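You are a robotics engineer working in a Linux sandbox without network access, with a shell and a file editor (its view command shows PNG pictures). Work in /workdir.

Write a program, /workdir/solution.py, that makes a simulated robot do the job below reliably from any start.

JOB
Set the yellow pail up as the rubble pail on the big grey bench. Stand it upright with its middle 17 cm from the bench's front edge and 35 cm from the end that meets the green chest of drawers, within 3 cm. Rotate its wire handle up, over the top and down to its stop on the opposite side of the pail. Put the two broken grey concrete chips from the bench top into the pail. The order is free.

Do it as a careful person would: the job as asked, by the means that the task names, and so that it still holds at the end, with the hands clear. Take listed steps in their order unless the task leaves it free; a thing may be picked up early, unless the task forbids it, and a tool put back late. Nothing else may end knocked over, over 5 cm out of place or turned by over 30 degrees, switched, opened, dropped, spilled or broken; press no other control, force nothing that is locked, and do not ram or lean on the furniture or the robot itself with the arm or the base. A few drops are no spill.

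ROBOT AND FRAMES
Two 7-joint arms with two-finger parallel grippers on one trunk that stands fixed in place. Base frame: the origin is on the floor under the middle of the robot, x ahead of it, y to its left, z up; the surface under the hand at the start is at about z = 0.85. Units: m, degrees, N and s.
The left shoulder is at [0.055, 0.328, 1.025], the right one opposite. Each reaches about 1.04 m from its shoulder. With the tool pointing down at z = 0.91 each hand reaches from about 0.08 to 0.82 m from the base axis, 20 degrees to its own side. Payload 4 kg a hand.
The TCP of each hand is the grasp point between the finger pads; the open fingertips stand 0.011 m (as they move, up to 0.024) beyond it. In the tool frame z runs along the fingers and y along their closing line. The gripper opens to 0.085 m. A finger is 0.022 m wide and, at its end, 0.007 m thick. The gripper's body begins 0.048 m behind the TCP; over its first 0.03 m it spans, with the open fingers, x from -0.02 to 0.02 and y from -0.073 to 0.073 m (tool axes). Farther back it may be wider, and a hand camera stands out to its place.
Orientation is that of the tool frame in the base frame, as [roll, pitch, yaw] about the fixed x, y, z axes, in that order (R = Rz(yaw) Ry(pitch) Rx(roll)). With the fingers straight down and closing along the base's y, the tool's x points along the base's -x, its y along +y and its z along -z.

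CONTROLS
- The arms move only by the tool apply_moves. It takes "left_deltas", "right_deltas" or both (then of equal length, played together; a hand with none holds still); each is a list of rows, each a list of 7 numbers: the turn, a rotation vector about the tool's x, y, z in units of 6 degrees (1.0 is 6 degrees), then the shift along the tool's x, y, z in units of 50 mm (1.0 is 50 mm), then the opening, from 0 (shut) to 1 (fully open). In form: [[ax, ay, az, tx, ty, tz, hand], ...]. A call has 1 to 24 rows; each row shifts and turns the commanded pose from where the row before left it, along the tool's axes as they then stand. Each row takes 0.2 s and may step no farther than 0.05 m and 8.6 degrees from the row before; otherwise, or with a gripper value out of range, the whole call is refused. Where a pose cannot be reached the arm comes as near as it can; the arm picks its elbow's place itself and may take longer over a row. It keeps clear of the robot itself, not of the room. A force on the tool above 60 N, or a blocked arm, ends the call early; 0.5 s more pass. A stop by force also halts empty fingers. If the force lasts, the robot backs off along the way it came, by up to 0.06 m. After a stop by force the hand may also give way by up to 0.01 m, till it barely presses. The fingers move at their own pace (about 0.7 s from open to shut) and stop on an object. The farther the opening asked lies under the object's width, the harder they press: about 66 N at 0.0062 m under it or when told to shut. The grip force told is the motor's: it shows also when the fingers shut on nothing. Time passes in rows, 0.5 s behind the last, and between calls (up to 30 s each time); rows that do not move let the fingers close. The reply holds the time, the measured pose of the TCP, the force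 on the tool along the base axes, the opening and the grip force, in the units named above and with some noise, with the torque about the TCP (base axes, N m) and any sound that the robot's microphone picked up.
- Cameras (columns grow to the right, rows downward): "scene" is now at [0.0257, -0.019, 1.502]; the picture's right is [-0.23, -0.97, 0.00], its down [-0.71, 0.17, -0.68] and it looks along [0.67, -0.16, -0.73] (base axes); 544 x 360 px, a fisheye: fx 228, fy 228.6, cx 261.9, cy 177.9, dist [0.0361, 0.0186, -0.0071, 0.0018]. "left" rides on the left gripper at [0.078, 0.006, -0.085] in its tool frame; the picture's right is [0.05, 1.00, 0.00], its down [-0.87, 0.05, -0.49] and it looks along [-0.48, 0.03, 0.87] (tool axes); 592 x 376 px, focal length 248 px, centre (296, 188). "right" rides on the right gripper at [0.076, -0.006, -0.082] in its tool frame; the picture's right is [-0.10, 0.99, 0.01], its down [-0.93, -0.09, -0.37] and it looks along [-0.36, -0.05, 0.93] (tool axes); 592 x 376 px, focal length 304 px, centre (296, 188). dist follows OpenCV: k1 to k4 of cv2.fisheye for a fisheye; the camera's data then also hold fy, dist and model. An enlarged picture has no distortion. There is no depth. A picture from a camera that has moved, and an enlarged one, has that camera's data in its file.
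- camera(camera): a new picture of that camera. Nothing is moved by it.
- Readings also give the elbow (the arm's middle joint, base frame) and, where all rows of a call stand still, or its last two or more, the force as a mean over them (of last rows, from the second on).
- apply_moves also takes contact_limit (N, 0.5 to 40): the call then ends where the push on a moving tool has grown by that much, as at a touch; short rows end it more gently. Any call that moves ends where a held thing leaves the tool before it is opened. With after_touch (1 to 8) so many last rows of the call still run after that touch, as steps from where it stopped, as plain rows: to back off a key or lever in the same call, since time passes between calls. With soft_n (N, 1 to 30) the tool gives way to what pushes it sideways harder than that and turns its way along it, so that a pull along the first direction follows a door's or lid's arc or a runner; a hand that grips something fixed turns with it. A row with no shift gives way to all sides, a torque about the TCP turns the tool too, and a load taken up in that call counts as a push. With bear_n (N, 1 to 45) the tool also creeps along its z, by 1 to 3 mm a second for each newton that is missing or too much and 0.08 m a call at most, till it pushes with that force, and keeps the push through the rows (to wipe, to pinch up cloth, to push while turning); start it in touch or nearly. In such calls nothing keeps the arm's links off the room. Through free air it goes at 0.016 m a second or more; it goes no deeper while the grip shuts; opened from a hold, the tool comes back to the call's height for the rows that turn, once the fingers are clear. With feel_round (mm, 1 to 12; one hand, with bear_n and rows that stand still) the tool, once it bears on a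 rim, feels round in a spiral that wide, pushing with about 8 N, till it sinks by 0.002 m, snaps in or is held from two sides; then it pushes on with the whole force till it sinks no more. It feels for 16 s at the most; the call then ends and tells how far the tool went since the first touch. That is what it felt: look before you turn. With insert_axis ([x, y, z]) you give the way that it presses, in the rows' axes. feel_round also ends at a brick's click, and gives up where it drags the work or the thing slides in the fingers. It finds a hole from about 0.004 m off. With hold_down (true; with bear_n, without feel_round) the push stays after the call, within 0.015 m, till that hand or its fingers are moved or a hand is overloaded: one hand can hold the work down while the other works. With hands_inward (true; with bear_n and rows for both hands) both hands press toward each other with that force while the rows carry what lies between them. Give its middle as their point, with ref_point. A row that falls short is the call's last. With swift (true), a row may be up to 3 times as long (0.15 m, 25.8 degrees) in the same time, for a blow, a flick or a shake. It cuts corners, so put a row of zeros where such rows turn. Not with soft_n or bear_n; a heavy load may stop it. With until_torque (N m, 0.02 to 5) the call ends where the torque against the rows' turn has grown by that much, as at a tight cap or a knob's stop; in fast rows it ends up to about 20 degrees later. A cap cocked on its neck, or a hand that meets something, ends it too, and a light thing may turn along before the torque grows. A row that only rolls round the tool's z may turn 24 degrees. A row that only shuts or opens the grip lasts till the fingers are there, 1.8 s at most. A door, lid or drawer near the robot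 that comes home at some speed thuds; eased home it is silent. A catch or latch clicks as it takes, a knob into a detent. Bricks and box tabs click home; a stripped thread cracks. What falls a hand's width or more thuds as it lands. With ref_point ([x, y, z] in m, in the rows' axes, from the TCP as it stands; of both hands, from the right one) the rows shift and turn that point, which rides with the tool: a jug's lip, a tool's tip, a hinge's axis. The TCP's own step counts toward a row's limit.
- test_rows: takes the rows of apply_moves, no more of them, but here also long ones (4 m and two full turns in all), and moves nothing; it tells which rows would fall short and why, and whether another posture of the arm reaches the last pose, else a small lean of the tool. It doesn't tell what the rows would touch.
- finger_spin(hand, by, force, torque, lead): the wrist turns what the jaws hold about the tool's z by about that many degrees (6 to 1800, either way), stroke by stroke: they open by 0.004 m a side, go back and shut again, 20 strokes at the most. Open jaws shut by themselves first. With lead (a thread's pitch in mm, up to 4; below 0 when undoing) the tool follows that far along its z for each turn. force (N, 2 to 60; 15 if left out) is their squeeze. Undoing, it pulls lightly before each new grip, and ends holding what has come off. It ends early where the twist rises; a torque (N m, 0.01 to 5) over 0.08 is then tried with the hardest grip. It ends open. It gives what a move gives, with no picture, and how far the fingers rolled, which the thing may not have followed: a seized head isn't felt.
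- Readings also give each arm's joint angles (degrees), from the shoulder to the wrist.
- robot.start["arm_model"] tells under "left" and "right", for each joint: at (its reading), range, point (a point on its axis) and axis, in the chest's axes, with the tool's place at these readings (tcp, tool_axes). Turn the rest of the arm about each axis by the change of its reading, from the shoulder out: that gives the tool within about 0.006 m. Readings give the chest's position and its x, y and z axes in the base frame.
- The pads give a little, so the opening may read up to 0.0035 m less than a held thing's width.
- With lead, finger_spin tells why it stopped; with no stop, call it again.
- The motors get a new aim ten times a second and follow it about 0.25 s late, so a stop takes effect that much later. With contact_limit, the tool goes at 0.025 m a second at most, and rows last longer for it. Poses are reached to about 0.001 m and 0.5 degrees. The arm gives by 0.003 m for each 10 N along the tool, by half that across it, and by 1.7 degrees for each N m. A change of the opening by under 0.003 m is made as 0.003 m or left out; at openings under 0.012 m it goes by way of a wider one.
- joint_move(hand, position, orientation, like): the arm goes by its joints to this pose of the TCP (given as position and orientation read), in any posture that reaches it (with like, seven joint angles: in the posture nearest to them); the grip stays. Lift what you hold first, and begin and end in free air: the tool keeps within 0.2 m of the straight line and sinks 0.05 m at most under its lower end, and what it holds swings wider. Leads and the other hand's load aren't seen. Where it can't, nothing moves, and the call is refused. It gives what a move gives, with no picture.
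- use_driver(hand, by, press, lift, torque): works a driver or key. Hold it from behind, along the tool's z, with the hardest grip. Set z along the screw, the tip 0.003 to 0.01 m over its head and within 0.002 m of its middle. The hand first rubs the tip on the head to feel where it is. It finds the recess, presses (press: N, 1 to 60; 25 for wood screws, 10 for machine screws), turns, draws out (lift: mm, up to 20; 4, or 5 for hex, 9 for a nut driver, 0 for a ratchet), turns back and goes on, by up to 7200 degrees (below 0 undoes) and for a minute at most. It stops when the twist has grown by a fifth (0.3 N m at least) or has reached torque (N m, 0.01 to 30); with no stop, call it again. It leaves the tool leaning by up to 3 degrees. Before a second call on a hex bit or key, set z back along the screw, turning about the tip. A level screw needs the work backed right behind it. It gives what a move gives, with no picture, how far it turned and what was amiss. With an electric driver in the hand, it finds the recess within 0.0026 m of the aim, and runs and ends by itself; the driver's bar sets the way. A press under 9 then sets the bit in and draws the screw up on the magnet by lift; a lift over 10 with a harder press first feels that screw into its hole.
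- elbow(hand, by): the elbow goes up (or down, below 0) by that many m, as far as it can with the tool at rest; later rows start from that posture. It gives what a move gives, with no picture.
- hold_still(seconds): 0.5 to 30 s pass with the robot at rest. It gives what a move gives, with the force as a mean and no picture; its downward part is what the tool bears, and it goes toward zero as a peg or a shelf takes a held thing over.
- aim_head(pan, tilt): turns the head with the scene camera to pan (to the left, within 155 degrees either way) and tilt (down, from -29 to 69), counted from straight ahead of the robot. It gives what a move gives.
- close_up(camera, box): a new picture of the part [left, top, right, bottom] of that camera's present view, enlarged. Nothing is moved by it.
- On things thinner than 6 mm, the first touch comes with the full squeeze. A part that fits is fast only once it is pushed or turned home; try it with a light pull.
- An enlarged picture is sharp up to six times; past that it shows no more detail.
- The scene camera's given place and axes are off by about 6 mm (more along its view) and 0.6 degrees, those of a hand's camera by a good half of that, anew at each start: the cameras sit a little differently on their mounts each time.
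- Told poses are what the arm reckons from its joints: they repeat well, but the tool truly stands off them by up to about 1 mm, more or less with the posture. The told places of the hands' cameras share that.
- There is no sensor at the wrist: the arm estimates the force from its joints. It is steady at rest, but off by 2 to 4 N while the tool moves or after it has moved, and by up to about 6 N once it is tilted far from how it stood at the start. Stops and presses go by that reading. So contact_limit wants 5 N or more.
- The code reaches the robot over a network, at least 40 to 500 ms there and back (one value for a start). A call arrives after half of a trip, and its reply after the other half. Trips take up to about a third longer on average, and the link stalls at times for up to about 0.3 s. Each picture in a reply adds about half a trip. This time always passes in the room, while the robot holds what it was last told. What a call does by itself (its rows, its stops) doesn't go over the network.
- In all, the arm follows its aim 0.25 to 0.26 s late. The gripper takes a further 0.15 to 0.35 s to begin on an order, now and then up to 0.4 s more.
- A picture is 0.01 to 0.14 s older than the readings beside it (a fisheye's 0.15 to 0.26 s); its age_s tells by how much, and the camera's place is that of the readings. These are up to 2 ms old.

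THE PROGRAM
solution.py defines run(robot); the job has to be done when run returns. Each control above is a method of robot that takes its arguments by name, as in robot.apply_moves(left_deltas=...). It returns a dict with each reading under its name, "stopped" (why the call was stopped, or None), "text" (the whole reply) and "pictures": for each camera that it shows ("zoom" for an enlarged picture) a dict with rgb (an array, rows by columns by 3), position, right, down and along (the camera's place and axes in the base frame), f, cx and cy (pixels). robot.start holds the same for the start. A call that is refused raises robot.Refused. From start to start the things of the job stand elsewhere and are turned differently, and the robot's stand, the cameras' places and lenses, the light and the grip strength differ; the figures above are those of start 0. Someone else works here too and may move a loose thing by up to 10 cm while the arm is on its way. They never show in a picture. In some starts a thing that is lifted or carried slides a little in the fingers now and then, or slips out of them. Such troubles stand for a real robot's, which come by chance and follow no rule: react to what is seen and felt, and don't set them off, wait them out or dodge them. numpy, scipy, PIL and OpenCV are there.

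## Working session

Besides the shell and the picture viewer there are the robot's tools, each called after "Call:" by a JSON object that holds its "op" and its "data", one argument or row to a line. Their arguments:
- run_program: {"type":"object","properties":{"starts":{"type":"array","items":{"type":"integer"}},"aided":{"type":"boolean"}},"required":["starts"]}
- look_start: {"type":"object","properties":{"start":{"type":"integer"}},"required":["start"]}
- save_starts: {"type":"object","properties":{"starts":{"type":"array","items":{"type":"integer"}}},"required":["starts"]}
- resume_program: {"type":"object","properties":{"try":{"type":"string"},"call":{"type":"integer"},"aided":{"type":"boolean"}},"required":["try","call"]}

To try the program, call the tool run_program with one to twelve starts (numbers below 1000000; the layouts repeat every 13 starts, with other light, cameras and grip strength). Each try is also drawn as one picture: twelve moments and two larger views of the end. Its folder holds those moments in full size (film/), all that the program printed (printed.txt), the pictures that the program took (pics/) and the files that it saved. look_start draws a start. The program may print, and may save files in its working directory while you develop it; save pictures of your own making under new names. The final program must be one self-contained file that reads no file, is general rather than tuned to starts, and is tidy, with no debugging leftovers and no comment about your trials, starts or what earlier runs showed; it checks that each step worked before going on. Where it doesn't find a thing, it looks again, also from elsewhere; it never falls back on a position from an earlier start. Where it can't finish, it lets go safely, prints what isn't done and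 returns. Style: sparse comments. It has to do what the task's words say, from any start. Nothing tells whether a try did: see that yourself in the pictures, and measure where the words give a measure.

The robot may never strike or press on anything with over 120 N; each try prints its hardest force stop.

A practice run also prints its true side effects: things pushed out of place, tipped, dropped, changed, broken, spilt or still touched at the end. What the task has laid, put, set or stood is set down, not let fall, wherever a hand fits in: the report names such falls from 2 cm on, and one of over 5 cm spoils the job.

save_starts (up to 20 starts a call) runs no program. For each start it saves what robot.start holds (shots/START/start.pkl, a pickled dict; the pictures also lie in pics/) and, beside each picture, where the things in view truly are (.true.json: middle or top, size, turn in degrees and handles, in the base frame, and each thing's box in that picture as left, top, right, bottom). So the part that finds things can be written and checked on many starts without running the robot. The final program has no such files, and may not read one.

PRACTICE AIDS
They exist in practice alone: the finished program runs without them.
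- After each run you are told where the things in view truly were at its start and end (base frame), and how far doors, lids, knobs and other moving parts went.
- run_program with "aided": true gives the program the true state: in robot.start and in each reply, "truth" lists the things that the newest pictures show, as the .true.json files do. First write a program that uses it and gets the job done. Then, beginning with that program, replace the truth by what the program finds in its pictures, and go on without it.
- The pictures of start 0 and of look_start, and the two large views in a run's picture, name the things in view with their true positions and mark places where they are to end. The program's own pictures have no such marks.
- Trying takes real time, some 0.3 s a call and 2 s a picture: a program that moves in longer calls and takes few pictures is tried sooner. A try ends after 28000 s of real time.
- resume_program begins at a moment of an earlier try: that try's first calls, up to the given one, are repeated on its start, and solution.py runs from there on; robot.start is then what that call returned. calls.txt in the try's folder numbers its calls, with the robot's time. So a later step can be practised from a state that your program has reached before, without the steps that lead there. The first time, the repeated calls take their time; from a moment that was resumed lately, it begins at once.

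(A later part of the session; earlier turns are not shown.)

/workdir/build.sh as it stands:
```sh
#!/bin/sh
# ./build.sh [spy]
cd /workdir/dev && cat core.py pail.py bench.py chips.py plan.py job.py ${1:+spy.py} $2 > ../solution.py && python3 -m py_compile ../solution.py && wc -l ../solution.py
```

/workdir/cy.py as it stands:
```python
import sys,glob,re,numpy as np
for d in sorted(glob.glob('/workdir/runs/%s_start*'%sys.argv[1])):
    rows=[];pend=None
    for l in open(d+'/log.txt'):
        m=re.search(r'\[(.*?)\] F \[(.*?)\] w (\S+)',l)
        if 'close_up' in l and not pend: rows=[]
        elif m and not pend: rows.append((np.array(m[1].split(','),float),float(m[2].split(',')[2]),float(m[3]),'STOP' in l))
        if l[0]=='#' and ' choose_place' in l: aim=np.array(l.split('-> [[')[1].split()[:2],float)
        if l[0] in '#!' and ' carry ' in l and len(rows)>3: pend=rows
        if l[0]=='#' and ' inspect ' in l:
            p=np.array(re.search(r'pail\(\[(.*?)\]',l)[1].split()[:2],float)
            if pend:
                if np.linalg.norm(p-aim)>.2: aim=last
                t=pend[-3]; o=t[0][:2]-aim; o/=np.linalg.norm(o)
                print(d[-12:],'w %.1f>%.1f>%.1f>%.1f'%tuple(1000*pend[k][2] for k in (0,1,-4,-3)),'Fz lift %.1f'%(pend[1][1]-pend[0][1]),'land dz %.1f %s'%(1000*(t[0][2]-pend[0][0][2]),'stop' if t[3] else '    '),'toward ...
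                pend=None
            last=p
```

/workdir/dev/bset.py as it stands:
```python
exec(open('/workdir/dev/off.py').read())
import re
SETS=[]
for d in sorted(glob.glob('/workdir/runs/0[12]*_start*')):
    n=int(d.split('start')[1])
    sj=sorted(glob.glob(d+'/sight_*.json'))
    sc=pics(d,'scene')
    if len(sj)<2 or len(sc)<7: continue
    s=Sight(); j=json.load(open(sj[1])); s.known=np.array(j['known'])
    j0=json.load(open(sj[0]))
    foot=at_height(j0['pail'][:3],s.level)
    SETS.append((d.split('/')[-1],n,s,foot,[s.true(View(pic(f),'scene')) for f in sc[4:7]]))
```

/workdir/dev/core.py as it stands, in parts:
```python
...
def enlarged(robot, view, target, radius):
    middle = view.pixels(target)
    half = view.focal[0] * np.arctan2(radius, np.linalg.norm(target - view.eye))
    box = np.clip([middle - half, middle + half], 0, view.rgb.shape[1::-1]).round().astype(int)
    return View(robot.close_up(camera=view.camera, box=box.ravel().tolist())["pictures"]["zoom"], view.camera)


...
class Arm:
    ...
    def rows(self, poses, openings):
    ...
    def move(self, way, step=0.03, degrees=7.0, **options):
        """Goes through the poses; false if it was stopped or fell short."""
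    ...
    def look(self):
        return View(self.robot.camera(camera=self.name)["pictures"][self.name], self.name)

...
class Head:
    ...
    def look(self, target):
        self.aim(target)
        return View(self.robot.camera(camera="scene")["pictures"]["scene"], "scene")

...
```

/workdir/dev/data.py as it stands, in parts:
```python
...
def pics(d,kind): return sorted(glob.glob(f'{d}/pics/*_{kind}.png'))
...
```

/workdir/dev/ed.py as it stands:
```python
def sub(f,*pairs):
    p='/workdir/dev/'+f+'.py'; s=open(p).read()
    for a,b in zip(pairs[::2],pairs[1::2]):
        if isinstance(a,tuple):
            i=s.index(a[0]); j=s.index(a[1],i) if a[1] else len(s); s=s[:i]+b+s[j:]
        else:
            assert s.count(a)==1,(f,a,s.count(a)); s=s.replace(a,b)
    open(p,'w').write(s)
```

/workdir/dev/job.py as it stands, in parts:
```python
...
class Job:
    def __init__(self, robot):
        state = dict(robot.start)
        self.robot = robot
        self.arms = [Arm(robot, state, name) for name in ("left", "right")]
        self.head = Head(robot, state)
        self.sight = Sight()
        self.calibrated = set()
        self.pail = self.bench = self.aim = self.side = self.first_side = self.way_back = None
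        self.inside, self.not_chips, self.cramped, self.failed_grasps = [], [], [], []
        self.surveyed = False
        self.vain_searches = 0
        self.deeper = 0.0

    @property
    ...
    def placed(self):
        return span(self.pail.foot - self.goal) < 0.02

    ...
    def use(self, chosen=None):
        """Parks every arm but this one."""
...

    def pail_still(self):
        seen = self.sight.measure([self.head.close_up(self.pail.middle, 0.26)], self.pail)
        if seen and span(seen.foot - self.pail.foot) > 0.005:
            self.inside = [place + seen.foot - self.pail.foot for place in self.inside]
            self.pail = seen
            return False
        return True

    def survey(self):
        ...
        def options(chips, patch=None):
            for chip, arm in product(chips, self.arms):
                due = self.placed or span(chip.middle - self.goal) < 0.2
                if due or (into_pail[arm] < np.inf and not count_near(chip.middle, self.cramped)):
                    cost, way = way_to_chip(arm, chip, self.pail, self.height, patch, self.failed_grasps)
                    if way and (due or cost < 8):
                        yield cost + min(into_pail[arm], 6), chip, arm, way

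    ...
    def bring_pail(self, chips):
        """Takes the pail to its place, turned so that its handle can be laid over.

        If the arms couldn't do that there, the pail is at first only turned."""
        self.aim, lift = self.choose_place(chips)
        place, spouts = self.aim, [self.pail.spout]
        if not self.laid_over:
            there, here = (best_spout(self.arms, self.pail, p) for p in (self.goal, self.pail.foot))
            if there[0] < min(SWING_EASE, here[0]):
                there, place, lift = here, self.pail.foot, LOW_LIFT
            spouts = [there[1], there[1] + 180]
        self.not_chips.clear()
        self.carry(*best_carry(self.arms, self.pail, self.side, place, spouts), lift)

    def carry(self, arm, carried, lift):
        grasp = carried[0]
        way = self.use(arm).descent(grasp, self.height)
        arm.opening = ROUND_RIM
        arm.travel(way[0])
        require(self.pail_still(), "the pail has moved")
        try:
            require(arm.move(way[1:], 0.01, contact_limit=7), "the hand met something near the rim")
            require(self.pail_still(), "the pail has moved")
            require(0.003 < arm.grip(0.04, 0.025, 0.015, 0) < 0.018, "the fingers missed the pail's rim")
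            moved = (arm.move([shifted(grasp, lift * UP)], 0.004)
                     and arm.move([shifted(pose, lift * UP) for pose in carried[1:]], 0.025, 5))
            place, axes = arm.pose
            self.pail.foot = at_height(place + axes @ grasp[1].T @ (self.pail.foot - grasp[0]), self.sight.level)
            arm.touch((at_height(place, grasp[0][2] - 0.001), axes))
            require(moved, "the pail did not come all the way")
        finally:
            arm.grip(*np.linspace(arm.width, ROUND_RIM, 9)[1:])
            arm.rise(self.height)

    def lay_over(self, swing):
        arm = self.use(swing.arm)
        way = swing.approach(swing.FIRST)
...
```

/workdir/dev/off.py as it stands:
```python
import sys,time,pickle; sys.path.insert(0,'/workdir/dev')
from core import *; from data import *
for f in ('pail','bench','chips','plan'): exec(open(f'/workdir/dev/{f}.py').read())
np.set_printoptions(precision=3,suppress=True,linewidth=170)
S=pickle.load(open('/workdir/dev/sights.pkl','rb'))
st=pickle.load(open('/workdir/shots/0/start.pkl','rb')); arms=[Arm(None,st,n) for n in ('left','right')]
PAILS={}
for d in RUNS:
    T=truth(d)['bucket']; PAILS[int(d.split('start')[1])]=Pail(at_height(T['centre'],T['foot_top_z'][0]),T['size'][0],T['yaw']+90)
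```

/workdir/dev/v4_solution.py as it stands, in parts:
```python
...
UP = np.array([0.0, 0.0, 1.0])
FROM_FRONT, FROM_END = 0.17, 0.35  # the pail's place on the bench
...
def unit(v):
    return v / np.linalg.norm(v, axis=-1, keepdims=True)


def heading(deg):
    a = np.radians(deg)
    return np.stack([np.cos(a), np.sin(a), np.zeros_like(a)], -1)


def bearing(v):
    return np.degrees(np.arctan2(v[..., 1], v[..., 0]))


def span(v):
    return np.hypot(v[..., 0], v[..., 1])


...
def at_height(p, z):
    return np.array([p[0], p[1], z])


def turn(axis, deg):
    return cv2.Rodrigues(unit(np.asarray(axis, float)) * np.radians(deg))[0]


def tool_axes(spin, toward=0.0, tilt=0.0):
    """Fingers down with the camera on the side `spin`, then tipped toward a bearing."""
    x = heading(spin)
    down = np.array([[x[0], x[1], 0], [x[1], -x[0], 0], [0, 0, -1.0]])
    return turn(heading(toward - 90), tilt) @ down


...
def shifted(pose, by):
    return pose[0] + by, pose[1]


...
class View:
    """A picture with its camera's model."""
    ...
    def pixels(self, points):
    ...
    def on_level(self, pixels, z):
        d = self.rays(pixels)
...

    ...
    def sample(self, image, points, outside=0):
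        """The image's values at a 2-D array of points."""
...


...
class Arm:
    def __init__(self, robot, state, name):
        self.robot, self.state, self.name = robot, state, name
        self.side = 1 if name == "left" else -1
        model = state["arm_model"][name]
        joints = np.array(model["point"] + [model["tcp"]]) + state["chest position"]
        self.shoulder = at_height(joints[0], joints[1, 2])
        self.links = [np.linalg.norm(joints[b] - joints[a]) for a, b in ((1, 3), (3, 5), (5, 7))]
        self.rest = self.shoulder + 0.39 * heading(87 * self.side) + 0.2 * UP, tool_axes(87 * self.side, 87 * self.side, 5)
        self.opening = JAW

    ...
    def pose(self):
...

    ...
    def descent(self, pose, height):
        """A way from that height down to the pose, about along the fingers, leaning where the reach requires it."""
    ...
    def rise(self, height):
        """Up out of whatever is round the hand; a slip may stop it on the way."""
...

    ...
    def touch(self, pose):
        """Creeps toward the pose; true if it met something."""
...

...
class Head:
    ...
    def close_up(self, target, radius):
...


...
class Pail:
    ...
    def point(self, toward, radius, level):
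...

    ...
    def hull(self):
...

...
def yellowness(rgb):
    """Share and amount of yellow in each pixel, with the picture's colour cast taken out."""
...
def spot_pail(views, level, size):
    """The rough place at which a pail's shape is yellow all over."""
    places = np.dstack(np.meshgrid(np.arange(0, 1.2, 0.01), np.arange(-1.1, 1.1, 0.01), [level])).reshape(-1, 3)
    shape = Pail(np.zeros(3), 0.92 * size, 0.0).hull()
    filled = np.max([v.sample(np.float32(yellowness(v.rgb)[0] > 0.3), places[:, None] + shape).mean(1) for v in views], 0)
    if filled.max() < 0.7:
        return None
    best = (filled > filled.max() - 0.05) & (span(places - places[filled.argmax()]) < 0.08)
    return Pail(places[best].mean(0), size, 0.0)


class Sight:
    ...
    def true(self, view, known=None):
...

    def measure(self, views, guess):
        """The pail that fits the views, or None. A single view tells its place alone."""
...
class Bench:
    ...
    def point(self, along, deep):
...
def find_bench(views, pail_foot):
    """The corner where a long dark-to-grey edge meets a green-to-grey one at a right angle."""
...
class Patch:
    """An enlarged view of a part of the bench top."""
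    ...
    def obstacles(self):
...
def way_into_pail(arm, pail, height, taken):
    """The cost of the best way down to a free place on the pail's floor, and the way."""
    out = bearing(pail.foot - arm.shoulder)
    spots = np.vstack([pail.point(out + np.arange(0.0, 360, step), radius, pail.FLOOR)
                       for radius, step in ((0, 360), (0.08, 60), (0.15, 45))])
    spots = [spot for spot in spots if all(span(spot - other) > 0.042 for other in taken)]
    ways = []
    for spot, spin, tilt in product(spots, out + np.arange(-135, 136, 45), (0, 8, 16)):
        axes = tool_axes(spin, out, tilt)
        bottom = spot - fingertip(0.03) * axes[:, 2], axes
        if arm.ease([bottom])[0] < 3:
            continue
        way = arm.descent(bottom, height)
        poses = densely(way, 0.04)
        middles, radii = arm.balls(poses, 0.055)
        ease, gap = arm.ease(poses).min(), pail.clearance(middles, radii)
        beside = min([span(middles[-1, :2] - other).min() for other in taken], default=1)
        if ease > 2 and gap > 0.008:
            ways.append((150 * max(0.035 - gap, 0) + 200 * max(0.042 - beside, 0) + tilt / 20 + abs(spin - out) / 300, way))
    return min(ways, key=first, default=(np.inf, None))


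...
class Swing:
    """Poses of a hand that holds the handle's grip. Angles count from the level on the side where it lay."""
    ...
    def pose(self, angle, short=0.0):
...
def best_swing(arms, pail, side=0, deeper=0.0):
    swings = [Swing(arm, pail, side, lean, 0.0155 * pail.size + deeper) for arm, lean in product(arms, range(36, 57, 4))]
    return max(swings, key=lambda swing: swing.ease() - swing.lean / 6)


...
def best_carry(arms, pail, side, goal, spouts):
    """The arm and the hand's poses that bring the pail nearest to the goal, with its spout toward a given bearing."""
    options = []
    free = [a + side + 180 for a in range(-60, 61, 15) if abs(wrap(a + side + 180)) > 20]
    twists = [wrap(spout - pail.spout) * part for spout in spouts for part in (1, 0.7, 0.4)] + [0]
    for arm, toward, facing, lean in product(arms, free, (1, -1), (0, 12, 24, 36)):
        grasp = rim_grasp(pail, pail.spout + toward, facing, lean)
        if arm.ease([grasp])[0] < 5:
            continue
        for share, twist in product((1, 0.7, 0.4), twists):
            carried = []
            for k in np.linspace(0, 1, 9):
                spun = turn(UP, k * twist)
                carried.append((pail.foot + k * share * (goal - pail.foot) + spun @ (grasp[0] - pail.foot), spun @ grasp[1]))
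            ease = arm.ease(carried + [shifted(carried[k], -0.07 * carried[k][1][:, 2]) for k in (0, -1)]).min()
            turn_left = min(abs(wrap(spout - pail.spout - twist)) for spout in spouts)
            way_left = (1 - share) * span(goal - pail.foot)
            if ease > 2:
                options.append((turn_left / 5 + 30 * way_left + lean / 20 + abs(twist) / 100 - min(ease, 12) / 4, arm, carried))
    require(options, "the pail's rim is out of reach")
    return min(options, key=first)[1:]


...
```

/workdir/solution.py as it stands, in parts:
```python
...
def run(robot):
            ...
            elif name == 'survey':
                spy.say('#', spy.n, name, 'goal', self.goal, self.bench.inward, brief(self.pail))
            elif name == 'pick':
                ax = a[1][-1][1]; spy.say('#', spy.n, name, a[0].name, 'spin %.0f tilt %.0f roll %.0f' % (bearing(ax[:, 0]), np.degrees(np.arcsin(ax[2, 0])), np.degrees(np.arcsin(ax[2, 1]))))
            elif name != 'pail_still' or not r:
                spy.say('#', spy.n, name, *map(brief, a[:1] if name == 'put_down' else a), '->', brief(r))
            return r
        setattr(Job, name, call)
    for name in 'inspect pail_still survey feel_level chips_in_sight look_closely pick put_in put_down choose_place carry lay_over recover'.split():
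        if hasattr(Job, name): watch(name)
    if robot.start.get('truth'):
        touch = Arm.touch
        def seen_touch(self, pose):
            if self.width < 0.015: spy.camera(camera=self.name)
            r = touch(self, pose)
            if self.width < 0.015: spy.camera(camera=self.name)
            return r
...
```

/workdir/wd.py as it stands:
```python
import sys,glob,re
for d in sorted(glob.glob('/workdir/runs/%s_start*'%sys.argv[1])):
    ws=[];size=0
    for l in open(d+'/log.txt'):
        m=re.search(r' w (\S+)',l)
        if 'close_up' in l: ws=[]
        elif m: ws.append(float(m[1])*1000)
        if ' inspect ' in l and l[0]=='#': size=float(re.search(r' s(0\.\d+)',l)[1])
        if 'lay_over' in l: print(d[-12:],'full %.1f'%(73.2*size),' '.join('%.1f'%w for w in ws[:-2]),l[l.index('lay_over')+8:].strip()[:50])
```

View /workdir/v/b3.png

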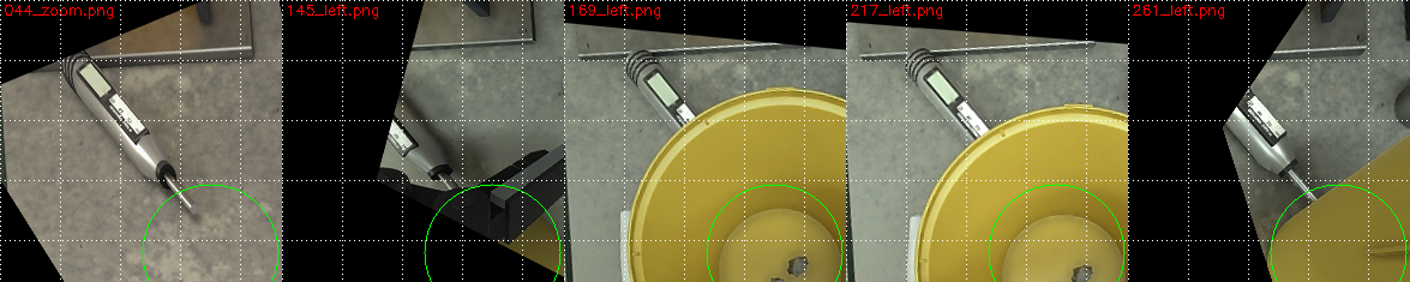

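```bash
cd /workdir && python3 - <<'EOF'
exec(open('/workdir/dev/ed.py').read())
sub('job','''        self.deeper = 0.0
''','''        self.deeper = self.sag = 0.0
        self.leeway = 0.02
''','return span(self.pail.foot - self.goal) < 0.02','return span(self.pail.foot - self.goal) < self.leeway',
'''    def pail_still(self):
        seen = self.sight.measure([self.head.close_up(self.pail.middle, 0.26)], self.pail)
        if seen and span(seen.foot - self.pail.foot) > 0.005:
            self.inside = [place + seen.foot - self.pail.foot for place in self.inside]
            self.pail = seen
            return False
        return True
''','''    def pail_shift(self):
        """Looks how far the pail stands from where it was taken to be."""
        seen = self.sight.measure([self.head.close_up(self.pail.middle, 0.26)], self.pail)
        if not seen or span(seen.foot - self.pail.foot) < 0.005:
            return np.zeros(3)
        shift = seen.foot - self.pail.foot
        self.pail, self.inside = seen, [place + shift for place in self.inside]
        return shift

    def pail_still(self):
        return not self.pail_shift().any()
''','''        self.not_chips.clear()
        self.carry(''','''        if span(self.pail.foot - self.goal) < 0.04:
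            self.leeway = min(self.leeway + 0.0015, 0.0245)
        self.not_chips.clear()
        self.carry(''',
'''        grasp = carried[0]
        way = self.use(arm).descent(grasp, self.height)
''','''        """The hanging pail's foot swings toward the hand; where it lands so, the next carry allows for that."""
        grasp = carried[0]
        to_foot = grasp[1].T @ (self.pail.foot - grasp[0])
        away = unit(at_height(carried[-1][1] @ to_foot, 0))
        carried = carried[1:-1] + [shifted(carried[-1], self.sag * away)]
        way = self.use(arm).descent(grasp, self.height)
''','for pose in carried[1:]], 0.025, 5))','for pose in carried], 0.025, 5))',
'''            self.pail.foot = at_height(place + axes @ grasp[1].T @ (self.pail.foot - grasp[0]), self.sight.level)
            arm.touch((at_height(place, grasp[0][2] - 0.001), axes))
''','''            self.pail.foot = at_height(place + axes @ to_foot, self.sight.level)
            for _ in range(2):
                if arm.pose[0][2] > grasp[0][2] + 0.005:
                    arm.touch((at_height(place, grasp[0][2] - 0.001), axes))
''','''            arm.rise(self.height)

    def lay_over''','''            arm.rise(self.height)
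        self.sag = np.clip(-0.8 * self.pail_shift() @ away, 0, 0.02)

    def lay_over''')
sub('core','''        self.rest = self.shoulder + 0.39 * heading(87 * self.side) + 0.2 * UP, tool_axes(87 * self.side, 87 * self.side, 5)
''','''        out = 87 * self.side
        self.rest = self.shoulder + 0.39 * heading(out) + 0.2 * UP, tool_axes(out, out, 5)
''')
sub('pail','''    shape = Pail(np.zeros(3), 0.92 * size, 0.0).hull()
    filled = np.max([v.sample(np.float32(yellowness(v.rgb)[0] > 0.3), places[:, None] + shape).mean(1) for v in views], 0)
''','''    shapes = places[:, None] + Pail(np.zeros(3), 0.92 * size, 0.0).hull()
    filled = np.max([v.sample(np.float32(yellowness(v.rgb)[0] > 0.3), shapes).mean(1) for v in views], 0)
''')
sub('plan','''            ways.append((150 * max(0.035 - gap, 0) + 200 * max(0.042 - beside, 0) + tilt / 20 + abs(spin - out) / 300, way))
''','''            cramped = 150 * max(0.035 - gap, 0) + 200 * max(0.042 - beside, 0)
            ways.append((cramped + tilt / 20 + abs(spin - out) / 300, way))
''','''    swings = [Swing(arm, pail, side, lean, 0.0155 * pail.size + deeper) for arm, lean in product(arms, range(36, 57, 4))]
''','''    bite = 0.0155 * pail.size + deeper
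    swings = [Swing(arm, pail, side, lean, bite) for arm, lean in product(arms, range(36, 57, 4))]
''','''                spun = turn(UP, k * twist)
                carried.append((pail.foot + k * share * (goal - pail.foot) + spun @ (grasp[0] - pail.foot), spun @ grasp[1]))
''','''                foot, spun = pail.foot + k * share * (goal - pail.foot), turn(UP, k * twist)
                carried.append((foot + spun @ (grasp[0] - pail.foot), spun @ grasp[1]))
''','''                options.append((turn_left / 5 + 30 * way_left + lean / 20 + abs(twist) / 100 - min(ease, 12) / 4, arm, carried))
''','''                effort = lean / 20 + abs(twist) / 100 - min(ease, 12) / 4
                options.append((turn_left / 5 + 30 * way_left + effort, arm, carried))
''')
EOF
./build.sh spy; awk 'length>120{print FILENAME": "FNR": "length}' dev/{core,pail,bench,chips,plan,job}.py
```

```text
1296 ../solution.py
```

Call:
{"op": "run_program", "data": {
  "starts": [302,309,315,328,341,354,367,312]
}}

```text
start 302: the program ran to its end; ended at 503 s after 201 calls; force stops 0; side effects: none; picture: runs/025_start302/film.png
truly, at the start (base frame, m): bucket middle [0.613, -0.282, 0.986], turned -177.0 degrees; main bench top [0.905, -0.317, 0.848], turned -86.0 degrees; second bucket handle middle [0.606, -0.144, 1.097], turned to 93.0 degrees (shut 93.0, open -93.0); concrete chip middle [0.876, -0.112, 0.861], turned -153.0 degrees; concrete chip middle [0.543, 0.062, 0.86], turned -123.0 degrees; rebound hammer plunger middle [0.726, 0.316, 0.873], slid to -0.0 (shut 0.0, open 0.06)
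truly, at the end (base frame, m): bucket middle [0.603, 0.261, 0.986], turned 179.0 degrees; main bench top [0.905, -0.317, 0.848], turned -86.0 degrees; second bucket handle middle [0.601, 0.123, 1.097], turned to -93.0 degrees (shut 93.0, open -93.0); concrete chip middle [0.609, 0.239, 0.865], turned -59.0 degrees; concrete chip middle [0.578, 0.268, 0.864], turned -118.0 degrees
truly, parts that move: second bucket handle turns from 93 (shut) to -93 (open) degrees: 93 at the start, -93 to 93 on the way, -93 at the end; rebound hammer plunger slides from 0 (shut) to 60 (open) mm: -0 at the start, -0 to 4.3 on the way, -0 at the end; ultrasonic pulse tester sliding probe slides from 0 (shut) to 46 (open) mm: 0 at the start, 0 to 0 on the way, 0 at the end; bench scale tare button slides from 0 (shut) to 2 (open) mm: -0 at the start, -0 to -0 on the way, -0 at the end; cube height gauge jaw slides from 0 (shut) to 80 (open) mm: 0.3 at the start, 0.3 to 0.3 on the way, 0.3 at the end
The pail stands in its place, with its handle laid over and both chips in it.

start 309: the program ran to its end; ended at 489 s after 196 calls; force stops 0; side effects: none; picture: runs/025_start309/film.png
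truly, at the start (base frame, m): bucket middle [0.714, -0.25, 0.969], turned 97.0 degrees; concrete chip middle [0.634, -0.033, 0.859], turned -83.0 degrees; concrete chip middle [0.488, 0.087, 0.858], turned 92.0 degrees; probe thermometer middle [0.515, -0.688, 0.856], turned -112.0 degrees; mould of fresh concrete middle [0.817, -0.519, 0.902], turned -84.0 degrees
truly, at the end (base frame, m): bucket middle [0.62, 0.265, 0.969], turned 174.0 degrees; main bench top [0.863, -0.332, 0.846], turned -90.0 degrees; second bucket handle middle [0.606, 0.143, 1.067], turned to -93.0 degrees (shut 93.0, open -93.0); concrete chip middle [0.658, 0.288, 0.863], turned 44.0 degrees; concrete chip middle [0.635, 0.257, 0.862], turned -154.0 degrees
truly, parts that move: second bucket handle turns from 93 (shut) to -93 (open) degrees: 93 at the start, -93 to 93 on the way, -93 at the end; rebound hammer plunger slides from 0 (shut) to 60 (open) mm: -0 at the start, -0 to -0 on the way, -0 at the end; ultrasonic pulse tester sliding probe slides from 0 (shut) to 46 (open) mm: 0 at the start, 0 to 0 on the way, 0 at the end; bench scale tare button slides from 0 (shut) to 2 (open) mm: -0 at the start, -0 to -0 on the way, -0 at the end
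The pail stands in its place, with its handle laid over and both chips in it.

start 315: the program ran to its end; ended at 452 s after 187 calls; force stops 0; side effects: none; picture: runs/025_start315/film.png
truly, at the start (base frame, m): bucket middle [0.613, -0.282, 0.986], turned -177.0 degrees; second bucket handle middle [0.606, -0.144, 1.097], turned to 93.0 degrees (shut 93.0, open -93.0); concrete chip middle [0.543, 0.062, 0.86], turned -123.0 degrees; rebound hammer plunger middle [0.726, 0.316, 0.873], slid to -0.0 (shut 0.0, open 0.06)
truly, at the end (base frame, m): bucket middle [0.61, 0.251, 0.986], turned -180.0 degrees; main bench top [0.905, -0.317, 0.848], turned -86.0 degrees; second bucket handle middle [0.611, 0.112, 1.097], turned to -93.0 degrees (shut 93.0, open -93.0); concrete chip middle [0.616, 0.303, 0.865], turned 116.0 degrees; concrete chip middle [0.586, 0.252, 0.864], turned -99.0 degrees
truly, parts that move: second bucket handle turns from 93 (shut) to -93 (open) degrees: 93 at the start, -93 to 93 on the way, -93 at the end; rebound hammer plunger slides from 0 (shut) to 60 (open) mm: -0 at the start, -0 to 0.3 on the way, -0 at the end; ultrasonic pulse tester sliding probe slides from 0 (shut) to 46 (open) mm: 0 at the start, 0 to 0 on the way, 0 at the end; bench scale tare button slides from 0 (shut) to 2 (open) mm: -0 at the start, -0 to -0 on the way, -0 at the end; cube height gauge jaw slides from 0 (shut) to 80 (open) mm: 0.3 at the start, 0.3 to 0.3 on the way, 0.3 at the end
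The pail stands in its place, with its handle laid over and both chips in it.

start 328: the program ran to its end; ended at 551 s after 227 calls; force stops 0; side effects: none; picture: runs/025_start328/film.png
truly, at the start (base frame, m): bucket middle [0.613, -0.282, 0.986], turned -177.0 degrees; second bucket handle middle [0.606, -0.144, 1.097], turned to 93.0 degrees (shut 93.0, open -93.0); concrete chip middle [0.543, 0.062, 0.86], turned -123.0 degrees; rebound hammer plunger middle [0.726, 0.316, 0.873], slid to -0.0 (shut 0.0, open 0.06)
truly, at the end (base frame, m): bucket middle [0.617, 0.254, 0.986], turned 176.0 degrees; main bench top [0.905, -0.317, 0.848], turned -86.0 degrees; second bucket handle middle [0.607, 0.116, 1.097], turned to -93.0 degrees (shut 93.0, open -93.0); concrete chip middle [0.651, 0.296, 0.865], turned 51.0 degrees; concrete chip middle [0.595, 0.264, 0.864], turned -117.0 degrees
truly, parts that move: second bucket handle turns from 93 (shut) to -93 (open) degrees: 93 at the start, -93 to 93 on the way, -93 at the end; rebound hammer plunger slides from 0 (shut) to 60 (open) mm: -0 at the start, -0 to 10.9 on the way, -0 at the end; ultrasonic pulse tester sliding probe slides from 0 (shut) to 46 (open) mm: 0 at the start, 0 to 0 on the way, 0 at the end; bench scale tare button slides from 0 (shut) to 2 (open) mm: -0 at the start, -0 to -0 on the way, -0 at the end; cube height gauge jaw slides from 0 (shut) to 80 (open) mm: 0.3 at the start, 0.3 to 0.3 on the way, 0.3 at the end
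The pail stands in its place, with its handle laid over and both chips in it.

start 341: the program ran to its end; ended at 504 s after 216 calls; force stops 0; side effects: none; picture: runs/025_start341/film.png
truly, at the start (base frame, m): bucket middle [0.613, -0.282, 0.986], turned -177.0 degrees; second bucket handle middle [0.606, -0.144, 1.097], turned to 93.0 degrees (shut 93.0, open -93.0); concrete chip middle [0.543, 0.062, 0.86], turned -123.0 degrees; rebound hammer plunger middle [0.726, 0.316, 0.873], slid to -0.0 (shut 0.0, open 0.06)
truly, at the end (base frame, m): bucket middle [0.608, 0.256, 0.986], turned 179.0 degrees; main bench top [0.905, -0.317, 0.848], turned -86.0 degrees; second bucket handle middle [0.606, 0.118, 1.097], turned to -93.0 degrees (shut 93.0, open -93.0); concrete chip middle [0.618, 0.303, 0.865], turned 100.0 degrees; concrete chip middle [0.585, 0.26, 0.864], turned -116.0 degrees
truly, parts that move: second bucket handle turns from 93 (shut) to -93 (open) degrees: 93 at the start, -93 to 93 on the way, -93 at the end; rebound hammer plunger slides from 0 (shut) to 60 (open) mm: -0 at the start, -0 to 9.8 on the way, -0 at the end; ultrasonic pulse tester sliding probe slides from 0 (shut) to 46 (open) mm: 0 at the start, 0 to 0 on the way, 0 at the end; bench scale tare button slides from 0 (shut) to 2 (open) mm: -0 at the start, -0 to -0 on the way, -0 at the end; cube height gauge jaw slides from 0 (shut) to 80 (open) mm: 0.3 at the start, 0.3 to 0.3 on the way, 0.3 at the end
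The pail stands in its place, with its handle laid over and both chips in it.

start 354: the program ran to its end; ended at 1114 s after 529 calls; force stops 0; side effects: none; picture: runs/025_start354/film.png
truly, at the start (base frame, m): bucket middle [0.613, -0.282, 0.986], turned -177.0 degrees; second bucket handle middle [0.606, -0.144, 1.097], turned to 93.0 degrees (shut 93.0, open -93.0); concrete chip middle [0.543, 0.062, 0.86], turned -123.0 degrees; rebound hammer plunger middle [0.726, 0.316, 0.873], slid to -0.0 (shut 0.0, open 0.06)
truly, at the end (base frame, m): bucket middle [0.607, 0.273, 0.986], turned 176.0 degrees; main bench top [0.905, -0.317, 0.848], turned -86.0 degrees; second bucket handle middle [0.597, 0.135, 1.097], turned to -93.0 degrees (shut 93.0, open -93.0); concrete chip middle [0.574, 0.281, 0.865], turned -167.0 degrees; concrete chip middle [0.662, 0.342, 0.864], turned -144.0 degrees
truly, parts that move: second bucket handle turns from 93 (shut) to -93 (open) degrees: 93 at the start, -93 to 93 on the way, -93 at the end; rebound hammer plunger slides from 0 (shut) to 60 (open) mm: -0 at the start, -0 to 13.2 on the way, -0 at the end; ultrasonic pulse tester sliding probe slides from 0 (shut) to 46 (open) mm: 0 at the start, 0 to 0 on the way, 0 at the end; bench scale tare button slides from 0 (shut) to 2 (open) mm: -0 at the start, -0 to -0 on the way, -0 at the end; cube height gauge jaw slides from 0 (shut) to 80 (open) mm: 0.3 at the start, 0.3 to 0.3 on the way, 0.3 at the end
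The pail stands in its place, with its handle laid over and both chips in it.

start 367: the program ran to its end; ended at 408 s after 177 calls; force stops 0; side effects: concrete chip was dropped, not set down; concrete chip was let fall 17 cm into its place; picture: runs/025_start367/film.png
truly, at the start (base frame, m): bucket middle [0.613, -0.282, 0.986], turned -177.0 degrees; second bucket handle middle [0.606, -0.144, 1.097], turned to 93.0 degrees (shut 93.0, open -93.0); concrete chip middle [0.543, 0.062, 0.86], turned -123.0 degrees; rebound hammer plunger middle [0.726, 0.316, 0.873], slid to -0.0 (shut 0.0, open 0.06)
truly, at the end (base frame, m): bucket middle [0.609, 0.259, 0.986], turned 180.0 degrees; main bench top [0.905, -0.317, 0.848], turned -86.0 degrees; second bucket handle middle [0.609, 0.12, 1.097], turned to -93.0 degrees (shut 93.0, open -93.0); concrete chip middle [0.657, 0.241, 0.866], turned 27.0 degrees; concrete chip middle [0.586, 0.264, 0.864], turned -133.0 degrees
truly, parts that move: second bucket handle turns from 93 (shut) to -93 (open) degrees: 93 at the start, -93 to 93 on the way, -93 at the end; rebound hammer plunger slides from 0 (shut) to 60 (open) mm: -0 at the start, -0 to -0 on the way, -0 at the end; ultrasonic pulse tester sliding probe slides from 0 (shut) to 46 (open) mm: 0 at the start, 0 to 0 on the way, 0 at the end; bench scale tare button slides from 0 (shut) to 2 (open) mm: -0 at the start, -0 to -0 on the way, -0 at the end; cube height gauge jaw slides from 0 (shut) to 80 (open) mm: 0.3 at the start, 0.3 to 0.3 on the way, 0.3 at the end
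Trouble: the chip slipped out
The pail stands in its place, with its handle laid over and both chips in it.

start 312: the program ran to its end; ended at 463 s after 199 calls; force stops 0; side effects: none; picture: runs/025_start312/film.png
truly, at the start (base frame, m): bucket middle [0.5, -0.403, 0.986], turned -12.0 degrees; second bucket handle middle [0.473, -0.537, 1.094], turned to 93.0 degrees (shut 93.0, open -93.0); concrete chip middle [0.659, -0.113, 0.862], turned 96.0 degrees; probe thermometer middle [0.397, -0.705, 0.86], turned -107.0 degrees
truly, at the end (base frame, m): bucket middle [0.573, 0.171, 0.986], turned -9.0 degrees; main bench top [0.771, -0.445, 0.85], turned -96.0 degrees; second bucket handle middle [0.593, 0.306, 1.094], turned to -93.0 degrees (shut 93.0, open -93.0); concrete chip middle [0.559, 0.175, 0.866], turned -9.0 degrees; concrete chip middle [0.58, 0.126, 0.866], turned 53.0 degrees
truly, parts that move: second bucket handle turns from 93 (shut) to -93 (open) degrees: 93 at the start, -93 to 93 on the way, -93 at the end; rebound hammer plunger slides from 0 (shut) to 60 (open) mm: -0 at the start, -0 to -0 on the way, -0 at the end; ultrasonic pulse tester sliding probe slides from 0 (shut) to 46 (open) mm: 0 at the start, 0 to 0 on the way, 0 at the end; bench scale tare button slides from 0 (shut) to 2 (open) mm: -0 at the start, -0 to -0 on the way, -0 at the end; cube height gauge jaw slides from 0 (shut) to 80 (open) mm: 0.3 at the start, 0.3 to 0.3 on the way, 0.3 at the end
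The pail stands in its place, with its handle laid over and both chips in it.
```

```bash
cd /workdir && cp solution.py dev/v5_solution.py; python3 sm.py 025; python3 cy.py 025 | cut -c5-; grep -v 'close_up\|camera' runs/025_start367/log.txt | grep -B16 -A1 '^!' | cut -c1-250
```

```text
302 . goal[-3  1] pick-r put_in-r . carry . pick-l put_in-l . carry . swing(48 0.0061 16 88) . | seen off true goal 23 mm
309 . goal[-2 -2] pick-r put_in-r . pick-r put_in-r . carry . carry . swing(40 0.0040 17 84) . | seen off true goal 6 mm
312 . goal[-3 -3] pick-r put_in-r . pick-r put_in-r . carry . carry . swing(40 0.0045 8 -98) . | seen off true goal 20 mm
315 . goal[-3 -7] pick-r put_in-r . . carry . pick-l put_in-l . swing(48 0.0045 17 90) . | seen off true goal 21 mm
328 . goal[-3 -3] pick-r put_in-r . carry . pick-l put_in-l . carry . carry . swing(48 0.0045 17 88) . | seen off true goal 14 mm
341 . goal[-2  3] pick-r put_in-r . . carry . carry . pick-l put_in-l . swing(48 0.0045 17 89) . | seen off true goal 20 mm
354 . goal[-4  0] pick-r put_in-r . carry . . carry . carry . carry . carry . carry . carry . carry . carry . carry . carry . carry . carry . pick-l put_in-l . swing(44 0.0046 16 86) . | seen off true goal 20 mm
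367 . goal[1 2] pick-r put_in-r . carry . pick-l [!141 put_in the chip slipped out] . swing(48 0.0060 17 90) . | seen off true goal 17 mm
  120 285.2 apply l [0.6883, 0.4278, 1.2112] F [0.6, 1.7, -1.0] w 0.0848 q [-19, 29, -23, 46, 14, 80, -7]  
  121 288.8 apply l [0.7121, -0.0244, 1.2044] F [0.5, 2.4, -4.0] w 0.0848 q [20, 38, -28, 37, 23, 69, -8]  
# 123 look_closely left chip([ 0.868 -0.109] d7.2 l79 o0.006) -> [chip([ 0.877 -0.109] d8.8 l28 o0.011) ]
  124 291.3 apply l [0.7231, -0.0731, 1.196] F [1.1, 1.1, -1.6] w 0.0619 q [32, 38, -17, 46, 37, 57, -37]  
  128 309.0 apply l [0.8618, -0.1046, 0.8864] F [0.2, 2.8, -1.1] w 0.0619 q [31, 69, -10, 38, 43, 33, -45]  
  129 310.0 apply l [0.8653, -0.106, 0.8747] F [-0.4, 1.9, -1.1] w 0.0619 q [31, 70, -10, 37, 43, 32, -45]  
  130 312.0 apply l [0.8653, -0.1065, 0.8749] F [-0.1, 1.7, -2.0] w 0.0373 q [31, 70, -10, 37, 43, 32, -46]  
  131 315.3 apply l [0.724, -0.0747, 1.195] F [1.4, 2.1, -2.7] w 0.0373 q [32, 38, -16, 45, 37, 57, -37]  
# 131 pick left spin -13 tilt 48 roll 0
  132 320.4 apply l [0.6154, 0.3062, 1.1952] F [-0.3, -1.3, -1.3] w 0.0373 q [-10, 36, -37, 34, 24, 107, 85]  
  133 321.9 elbow l [0.6157, 0.3059, 1.195] F [0.0, -0.1, -1.3] w 0.0373 q [-9, 35, -35, 34, 22, 106, 86] ['left hand out of reach, approached as far as the arm can: row 1'] 
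  137 330.3 apply l [0.6147, 0.3052, 1.0535] F [-0.3, -1.0, 0.7] w 0.0256 q [-13, 39, -34, 56, 20, 91, 82] ['heard: thud', 'stopped in row 11 (left hand): the held thing left the tool; the commanded pose is now the measured one'] STOP
  138 332.1 apply l [0.6141, 0.3044, 1.1955] F [-0.6, 0.5, -2.6] w 0.0 q [-8, 35, -33, 35, 21, 106, 86]  
  139 333.0 apply l [0.615, 0.305, 1.1955] F [-0.6, 0.2, -2.3] w 0.0 q [-8, 35, -33, 35, 21, 106, 86]  
  140 334.4 elbow l [0.6149, 0.305, 1.1954] F [-0.5, 0.6, -2.1] w 0.0 q [-8, 34, -32, 35, 20, 106, 86] ['left hand out of reach, approached as far as the arm can: row 1'] 
  141 335.2 apply l [0.6148, 0.305, 1.1952] F [-0.2, 0.6, -2.1] w 0.0 q [-8, 34, -32, 35, 20, 106, 86]  
! 141 put_in the chip slipped out
  142 338.9 apply l [0.5253, 0.2703, 1.3242] F [0.7, 2.4, -2.9] w 0.0848 q [-8, 8, -21, 53, 5, 91, -3]  
```

```bash
cd /workdir && sed -i 's/^        if l\[0\]==.#. and . choose_place/        if "close_up" in l and len(rows)>3: pass\n&/' cy.py && python3 - <<'EOF'
s=open('/workdir/cy.py').read()
s=s.replace("if 'close_up' in l and not pend: rows=[]","if 'close_up' in l and not pend and not (len(rows)>3 and rows[0][2]<.015): rows=[]")
open('/workdir/cy.py','w').write(s)
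EOF
python3 cy.py 025 | cut -c10-; grep ' inspect ' runs/025_start354/log.txt | cut -c1-66,95-150 | sed 's/inspect pail//; s/side.*off/off/' | tail -n +3
cat > dev/t10.py <<'EOF'

def run(robot):
    job = Job(robot); arm = job.arms[0]; arm.opening = 0
    p, axes = arm.pose
    enlarged(robot, arm.look(), p + 0.02 * axes[:, 2], 0.04)
    print(arm.move([(at_height(p, 0.912), axes)], 0.015, contact_limit=9), arm.pose[0], arm.width, arm.state['stopped'])
    enlarged(robot, arm.look(), arm.pose[0] + 0.02 * axes[:, 2], 0.04)
EOF
cd dev && cat core.py pail.py bench.py chips.py plan.py job.py t10.py > ../solution.py
```

```text
302 w 11.2>10.4>10.4>10.4 Fz lift -3.1 land dz 6.3 stop toward hand 1 side 19
302 w 11.2>10.4>7.2>7.2 Fz lift -3.1 land dz -4.6      toward hand 9 side -1
309 w 7.5>7.5>7.5>7.5 Fz lift -6.5 land dz -0.5      toward hand 26 side -2
309 w 7.5>7.5>6.1>6.1 Fz lift -6.5 land dz -2.2      toward hand 2 side 1
312 w 8.4>8.1>8.4>8.4 Fz lift -6.8 land dz 14.3 stop toward hand -3 side -18
312 w 8.4>8.1>8.9>8.9 Fz lift -6.8 land dz -1.8      toward hand -2 side -4
315 w 10.7>10.5>9.5>9.5 Fz lift -7.7 land dz 3.9 stop toward hand 3 side 4
328 w 10.7>10.0>10.0>10.0 Fz lift -3.5 land dz 10.4 stop toward hand 6 side 21
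328 w 10.7>10.0>7.3>7.3 Fz lift -3.5 land dz 4.7 stop toward hand 51 side -3
328 w 10.7>10.0>7.5>7.3 Fz lift -3.5 land dz -0.3 stop toward hand -3 side -5
341 w 10.8>9.9>9.9>9.9 Fz lift -6.8 land dz 5.7 stop toward hand 4 side 24
341 w 10.8>9.9>6.8>6.8 Fz lift -6.8 land dz -1.2 stop toward hand 7 side -3
354 w 10.8>10.4>10.0>10.0 Fz lift -4.6 land dz 11.9 stop toward hand 11 side 20
354 w 10.8>10.4>7.2>7.2 Fz lift -4.6 land dz 7.2 stop toward hand 48 side -4
354 w 10.8>10.4>7.2>7.2 Fz lift -4.6 land dz 8.3 stop toward hand 49 side -3
354 w 10.8>10.4>7.2>7.2 Fz lift -4.6 land dz 8.3 stop toward hand 49 side -5
354 w 10.8>10.4>7.2>7.2 Fz lift -4.6 land dz 7.0 stop toward hand 37 side -6
354 w 10.8>10.4>7.2>7.2 Fz lift -4.6 land dz 1.7 stop toward hand 34 side -3
354 w 10.8>10.4>7.2>7.2 Fz lift -4.6 land dz 2.9 stop toward hand 24 side 4
354 w 10.8>10.4>7.2>7.2 Fz lift -4.6 land dz 1.7 stop toward hand 26 side 4
354 w 10.8>10.4>7.2>7.2 Fz lift -4.6 land dz 0.7 stop toward hand 28 side -0
354 w 10.8>10.4>7.2>7.2 Fz lift -4.6 land dz -0.7 stop toward hand 20 side 6
354 w 10.8>10.4>7.2>7.2 Fz lift -4.6 land dz 1.0 stop toward hand 24 side 1
354 w 10.8>10.4>7.2>7.2 Fz lift -4.6 land dz -1.2 stop toward hand 24 side 1
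354 w 10.8>10.4>7.2>7.2 Fz lift -4.6 land dz -1.2 stop toward hand 0 side 10
367 w 10.8>10.4>10.4>10.4 Fz lift -7.3 land dz 4.8 stop toward hand -1 side 6
# 117 ([0.5947 0.2443 0.8477] s0.2949 yaw178.0) side 10.0340
# 130 ([0.5947 0.2444 0.8477] s0.2949 yaw178.6) side 10.0340
# 159 ([0.568  0.2385 0.8477] s0.2949 yaw175.9) side 10.0596
# 188 ([0.5667 0.2379 0.8477] s0.2949 yaw177.8) side 10.0611
# 217 ([0.5673 0.2369 0.8477] s0.2949 yaw177.0) side 10610
# 246 ([0.5782 0.2409 0.8477] s0.2948 yaw175.4) side 10495
# 275 ([0.5797 0.2446 0.8477] s0.2948 yaw176.2) side 10464
# 303 ([0.5858 0.2563 0.8477] s0.2948 yaw177.9) side 10365
# 332 ([0.5847 0.2549 0.8477] s0.2948 yaw178.1) side 10379
# 360 ([0.5846 0.2502 0.8477] s0.2948 yaw176.1) side 10396
# 388 ([0.5886 0.2596 0.8477] s0.2948 yaw177.7) side 10330
# 416 ([0.5869 0.2536 0.8477] s0.2948 yaw176.3) side 10363
# 443 ([0.5871 0.2534 0.8477] s0.2947 yaw178.1) side 10361
# 470 ([0.6056 0.2705 0.8477] s0.2947 yaw176.3) side 10160
# 501 ([0.6056 0.2703 0.8478] s0.2947 yaw175.7) off 0.0160
# 529 ([0.6066 0.2731 0.8478] s0.2947 yaw176.5) off 0.0160
```

Call:
{"op": "resume_program", "data": {
  "try": "025_start367",
  "call": 136,
  "aided": true
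}}

```text
start 367: the program crashed; ended at 324 s after 0 calls; force stops 0; side effects: concrete chip is still touched; picture: runs/026_start367/film.png
truly, at the start (base frame, m): bucket middle [0.613, -0.282, 0.986], turned -177.0 degrees; second bucket handle middle [0.606, -0.144, 1.097], turned to 93.0 degrees (shut 93.0, open -93.0); concrete chip middle [0.543, 0.062, 0.86], turned -123.0 degrees; rebound hammer plunger middle [0.726, 0.316, 0.873], slid to -0.0 (shut 0.0, open 0.06)
truly, at the end (base frame, m): bucket middle [0.608, 0.26, 0.986], turned 177.0 degrees; main bench top [0.905, -0.317, 0.848], turned -86.0 degrees; second bucket handle middle [0.615, 0.399, 1.097], turned to 93.0 degrees (shut 93.0, open -93.0); concrete chip middle [0.617, 0.308, 1.176], turned 138.0 degrees; concrete chip middle [0.587, 0.268, 0.864], turned -135.0 degrees; rebound hammer plunger middle [0.743, 0.326, 0.873], slid to -0.0 (shut 0.0, open 0.06); rebound hammer middle [0.858, 0.426, 0.875], turned -139.0 degrees
truly, parts that move: second bucket handle turns from 93 (shut) to -93 (open) degrees: 93 at the start, 93 to 93 on the way, 93 at the end; rebound hammer plunger slides from 0 (shut) to 60 (open) mm: -0 at the start, -0 to -0 on the way, -0 at the end; ultrasonic pulse tester sliding probe slides from 0 (shut) to 46 (open) mm: 0 at the start, 0 to 0 on the way, 0 at the end; cube height gauge jaw slides from 0 (shut) to 80 (open) mm: 0.3 at the start, 0.3 to 0.3 on the way, 0.3 at the end
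Traceback (most recent call last):
  File "solution.py", line 1214, in run
    job = Job(robot); arm = job.arms[0]; arm.opening = 0
  File "solution.py", line 832, in __init__
    self.head = Head(robot, state)
                ~~~~^^^^^^^^^^^^^^
  File "solution.py", line 333, in __init__
    self.view = View(state["pictures"]["scene"], "scene")
                     ~~~~~~~~~~~~~~~~~^^^^^^^^^
KeyError: 'scene'
```

```bash
cd /workdir && export OMP_NUM_THREADS=1
cat > /tmp/r.py <<'EOF'
exec(open('/workdir/dev/bset.py').read())
PL={1:(0.697,0.362),2:(0.681,0.352),3:(0.726,0.316),11:(0.633,0.389)}
for name,n,s,foot,views in sorted(SETS,key=lambda x:x[1]%13):
    if name<'019': continue
    b=find_bench(views,foot); g=b.point(FROM_END,FROM_FRONT)
    f=pics('/workdir/runs/'+name,'zoom')[1]
    v=s.true(View(pic(f),'scene')); p=Patch(v,b,Pail(foot,s.size,0)); T=p.obstacles()
    pickle.dump((v,b,Pail(foot,s.size,0)),open('/tmp/g_%s.pkl'%name,'wb'))
    tip=T[span(T-g).argmin()]; room=span(tip-g)-.385*s.size
    if room>.02: continue
    tip=T[span(T-tip)<.03].mean(0)
    near=span(p.ground-tip)<.11
    dark=v.on_level(p.pixels[near&(p.light<-.8)],p.level+.013)
    neck=np.median(dark,0) if len(dark) else tip
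    far=T[(span(T-tip)>.05)&(span(T-tip)<.15)].mean(0)
    print(name,n%13,'room %.0f'%(1000*room),'tip',tip[:2],'neck',neck[:2],len(dark),'len %.0f'%(1000*span(neck-tip)),'axis %.0f %.0f'%(bearing(neck-tip),bearing(far-tip)),PL.get(n%13))
EOF
python3 /tmp/r.py
```

```text
021_start117 0 room -20 tip [0.698 0.179] neck [0.745 0.212] 698 len 58 axis 35 35 None
023_start208 0 room -19 tip [0.697 0.18 ] neck [0.746 0.213] 566 len 59 axis 34 33 None
025_start312 0 room -20 tip [0.696 0.179] neck [0.745 0.21 ] 590 len 58 axis 33 32 None
021_start118 1 room -9 tip [0.681 0.345] neck [0.712 0.39 ] 622 len 54 axis 56 54 (0.697, 0.362)
023_start209 1 room -11 tip [0.679 0.346] neck [0.709 0.39 ] 618 len 53 axis 55 53 (0.697, 0.362)
024_start300 1 room -10 tip [0.679 0.346] neck [0.712 0.389] 628 len 54 axis 53 52 (0.697, 0.362)
021_start119 2 room 19 tip [0.666 0.342] neck [0.719 0.369] 595 len 59 axis 27 28 (0.681, 0.352)
023_start210 2 room 17 tip [0.66  0.344] neck [0.714 0.369] 617 len 60 axis 25 27 (0.681, 0.352)
024_start301 2 room 17 tip [0.66  0.343] neck [0.715 0.369] 684 len 61 axis 26 27 (0.681, 0.352)
019_start107 3 room -40 tip [0.702 0.303] neck [0.753 0.34 ] 534 len 62 axis 36 37 (0.726, 0.316)
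022_start133 3 room -37 tip [0.707 0.302] neck [0.755 0.338] 617 len 60 axis 36 37 (0.726, 0.316)
022_start146 3 room -39 tip [0.706 0.306] neck [0.753 0.341] 642 len 59 axis 37 37 (0.726, 0.316)
023_start211 3 room -41 tip [0.703 0.304] neck [0.754 0.341] 586 len 63 axis 36 38 (0.726, 0.316)
024_start302 3 room -37 tip [0.706 0.306] neck [0.756 0.341] 600 len 61 axis 36 37 (0.726, 0.316)
025_start302 3 room -36 tip [0.707 0.306] neck [0.756 0.341] 603 len 61 axis 36 37 (0.726, 0.316)
025_start315 3 room -40 tip [0.702 0.302] neck [0.752 0.338] 562 len 61 axis 35 37 (0.726, 0.316)
025_start328 3 room -42 tip [0.702 0.302] neck [0.753 0.34 ] 584 len 63 axis 36 37 (0.726, 0.316)
025_start341 3 room -38 tip [0.706 0.303] neck [0.754 0.338] 630 len 59 axis 36 36 (0.726, 0.316)
025_start354 3 room -37 tip [0.704 0.305] neck [0.755 0.341] 540 len 62 axis 35 38 (0.726, 0.316)
025_start367 3 room -38 tip [0.708 0.306] neck [0.756 0.342] 740 len 60 axis 37 37 (0.726, 0.316)
021_start125 8 room 13 tip [0.221 0.664] neck [0.221 0.664] 0 len 0 axis 0 66 None
024_start307 8 room -5 tip [0.186 0.612] neck [0.186 0.612] 0 len 0 axis 0 63 None
019_start115 11 room 11 tip [0.614 0.379] neck [0.661 0.412] 504 len 57 axis 36 37 (0.633, 0.389)
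022_start141 11 room 9 tip [0.613 0.377] neck [0.662 0.409] 606 len 59 axis 33 35 (0.633, 0.389)
023_start206 11 room 11 tip [0.614 0.379] neck [0.664 0.412] 649 len 60 axis 33 35 (0.633, 0.389)
024_start310 11 room 12 tip [0.614 0.38 ] neck [0.664 0.413] 568 len 59 axis 33 35 (0.633, 0.389)
```

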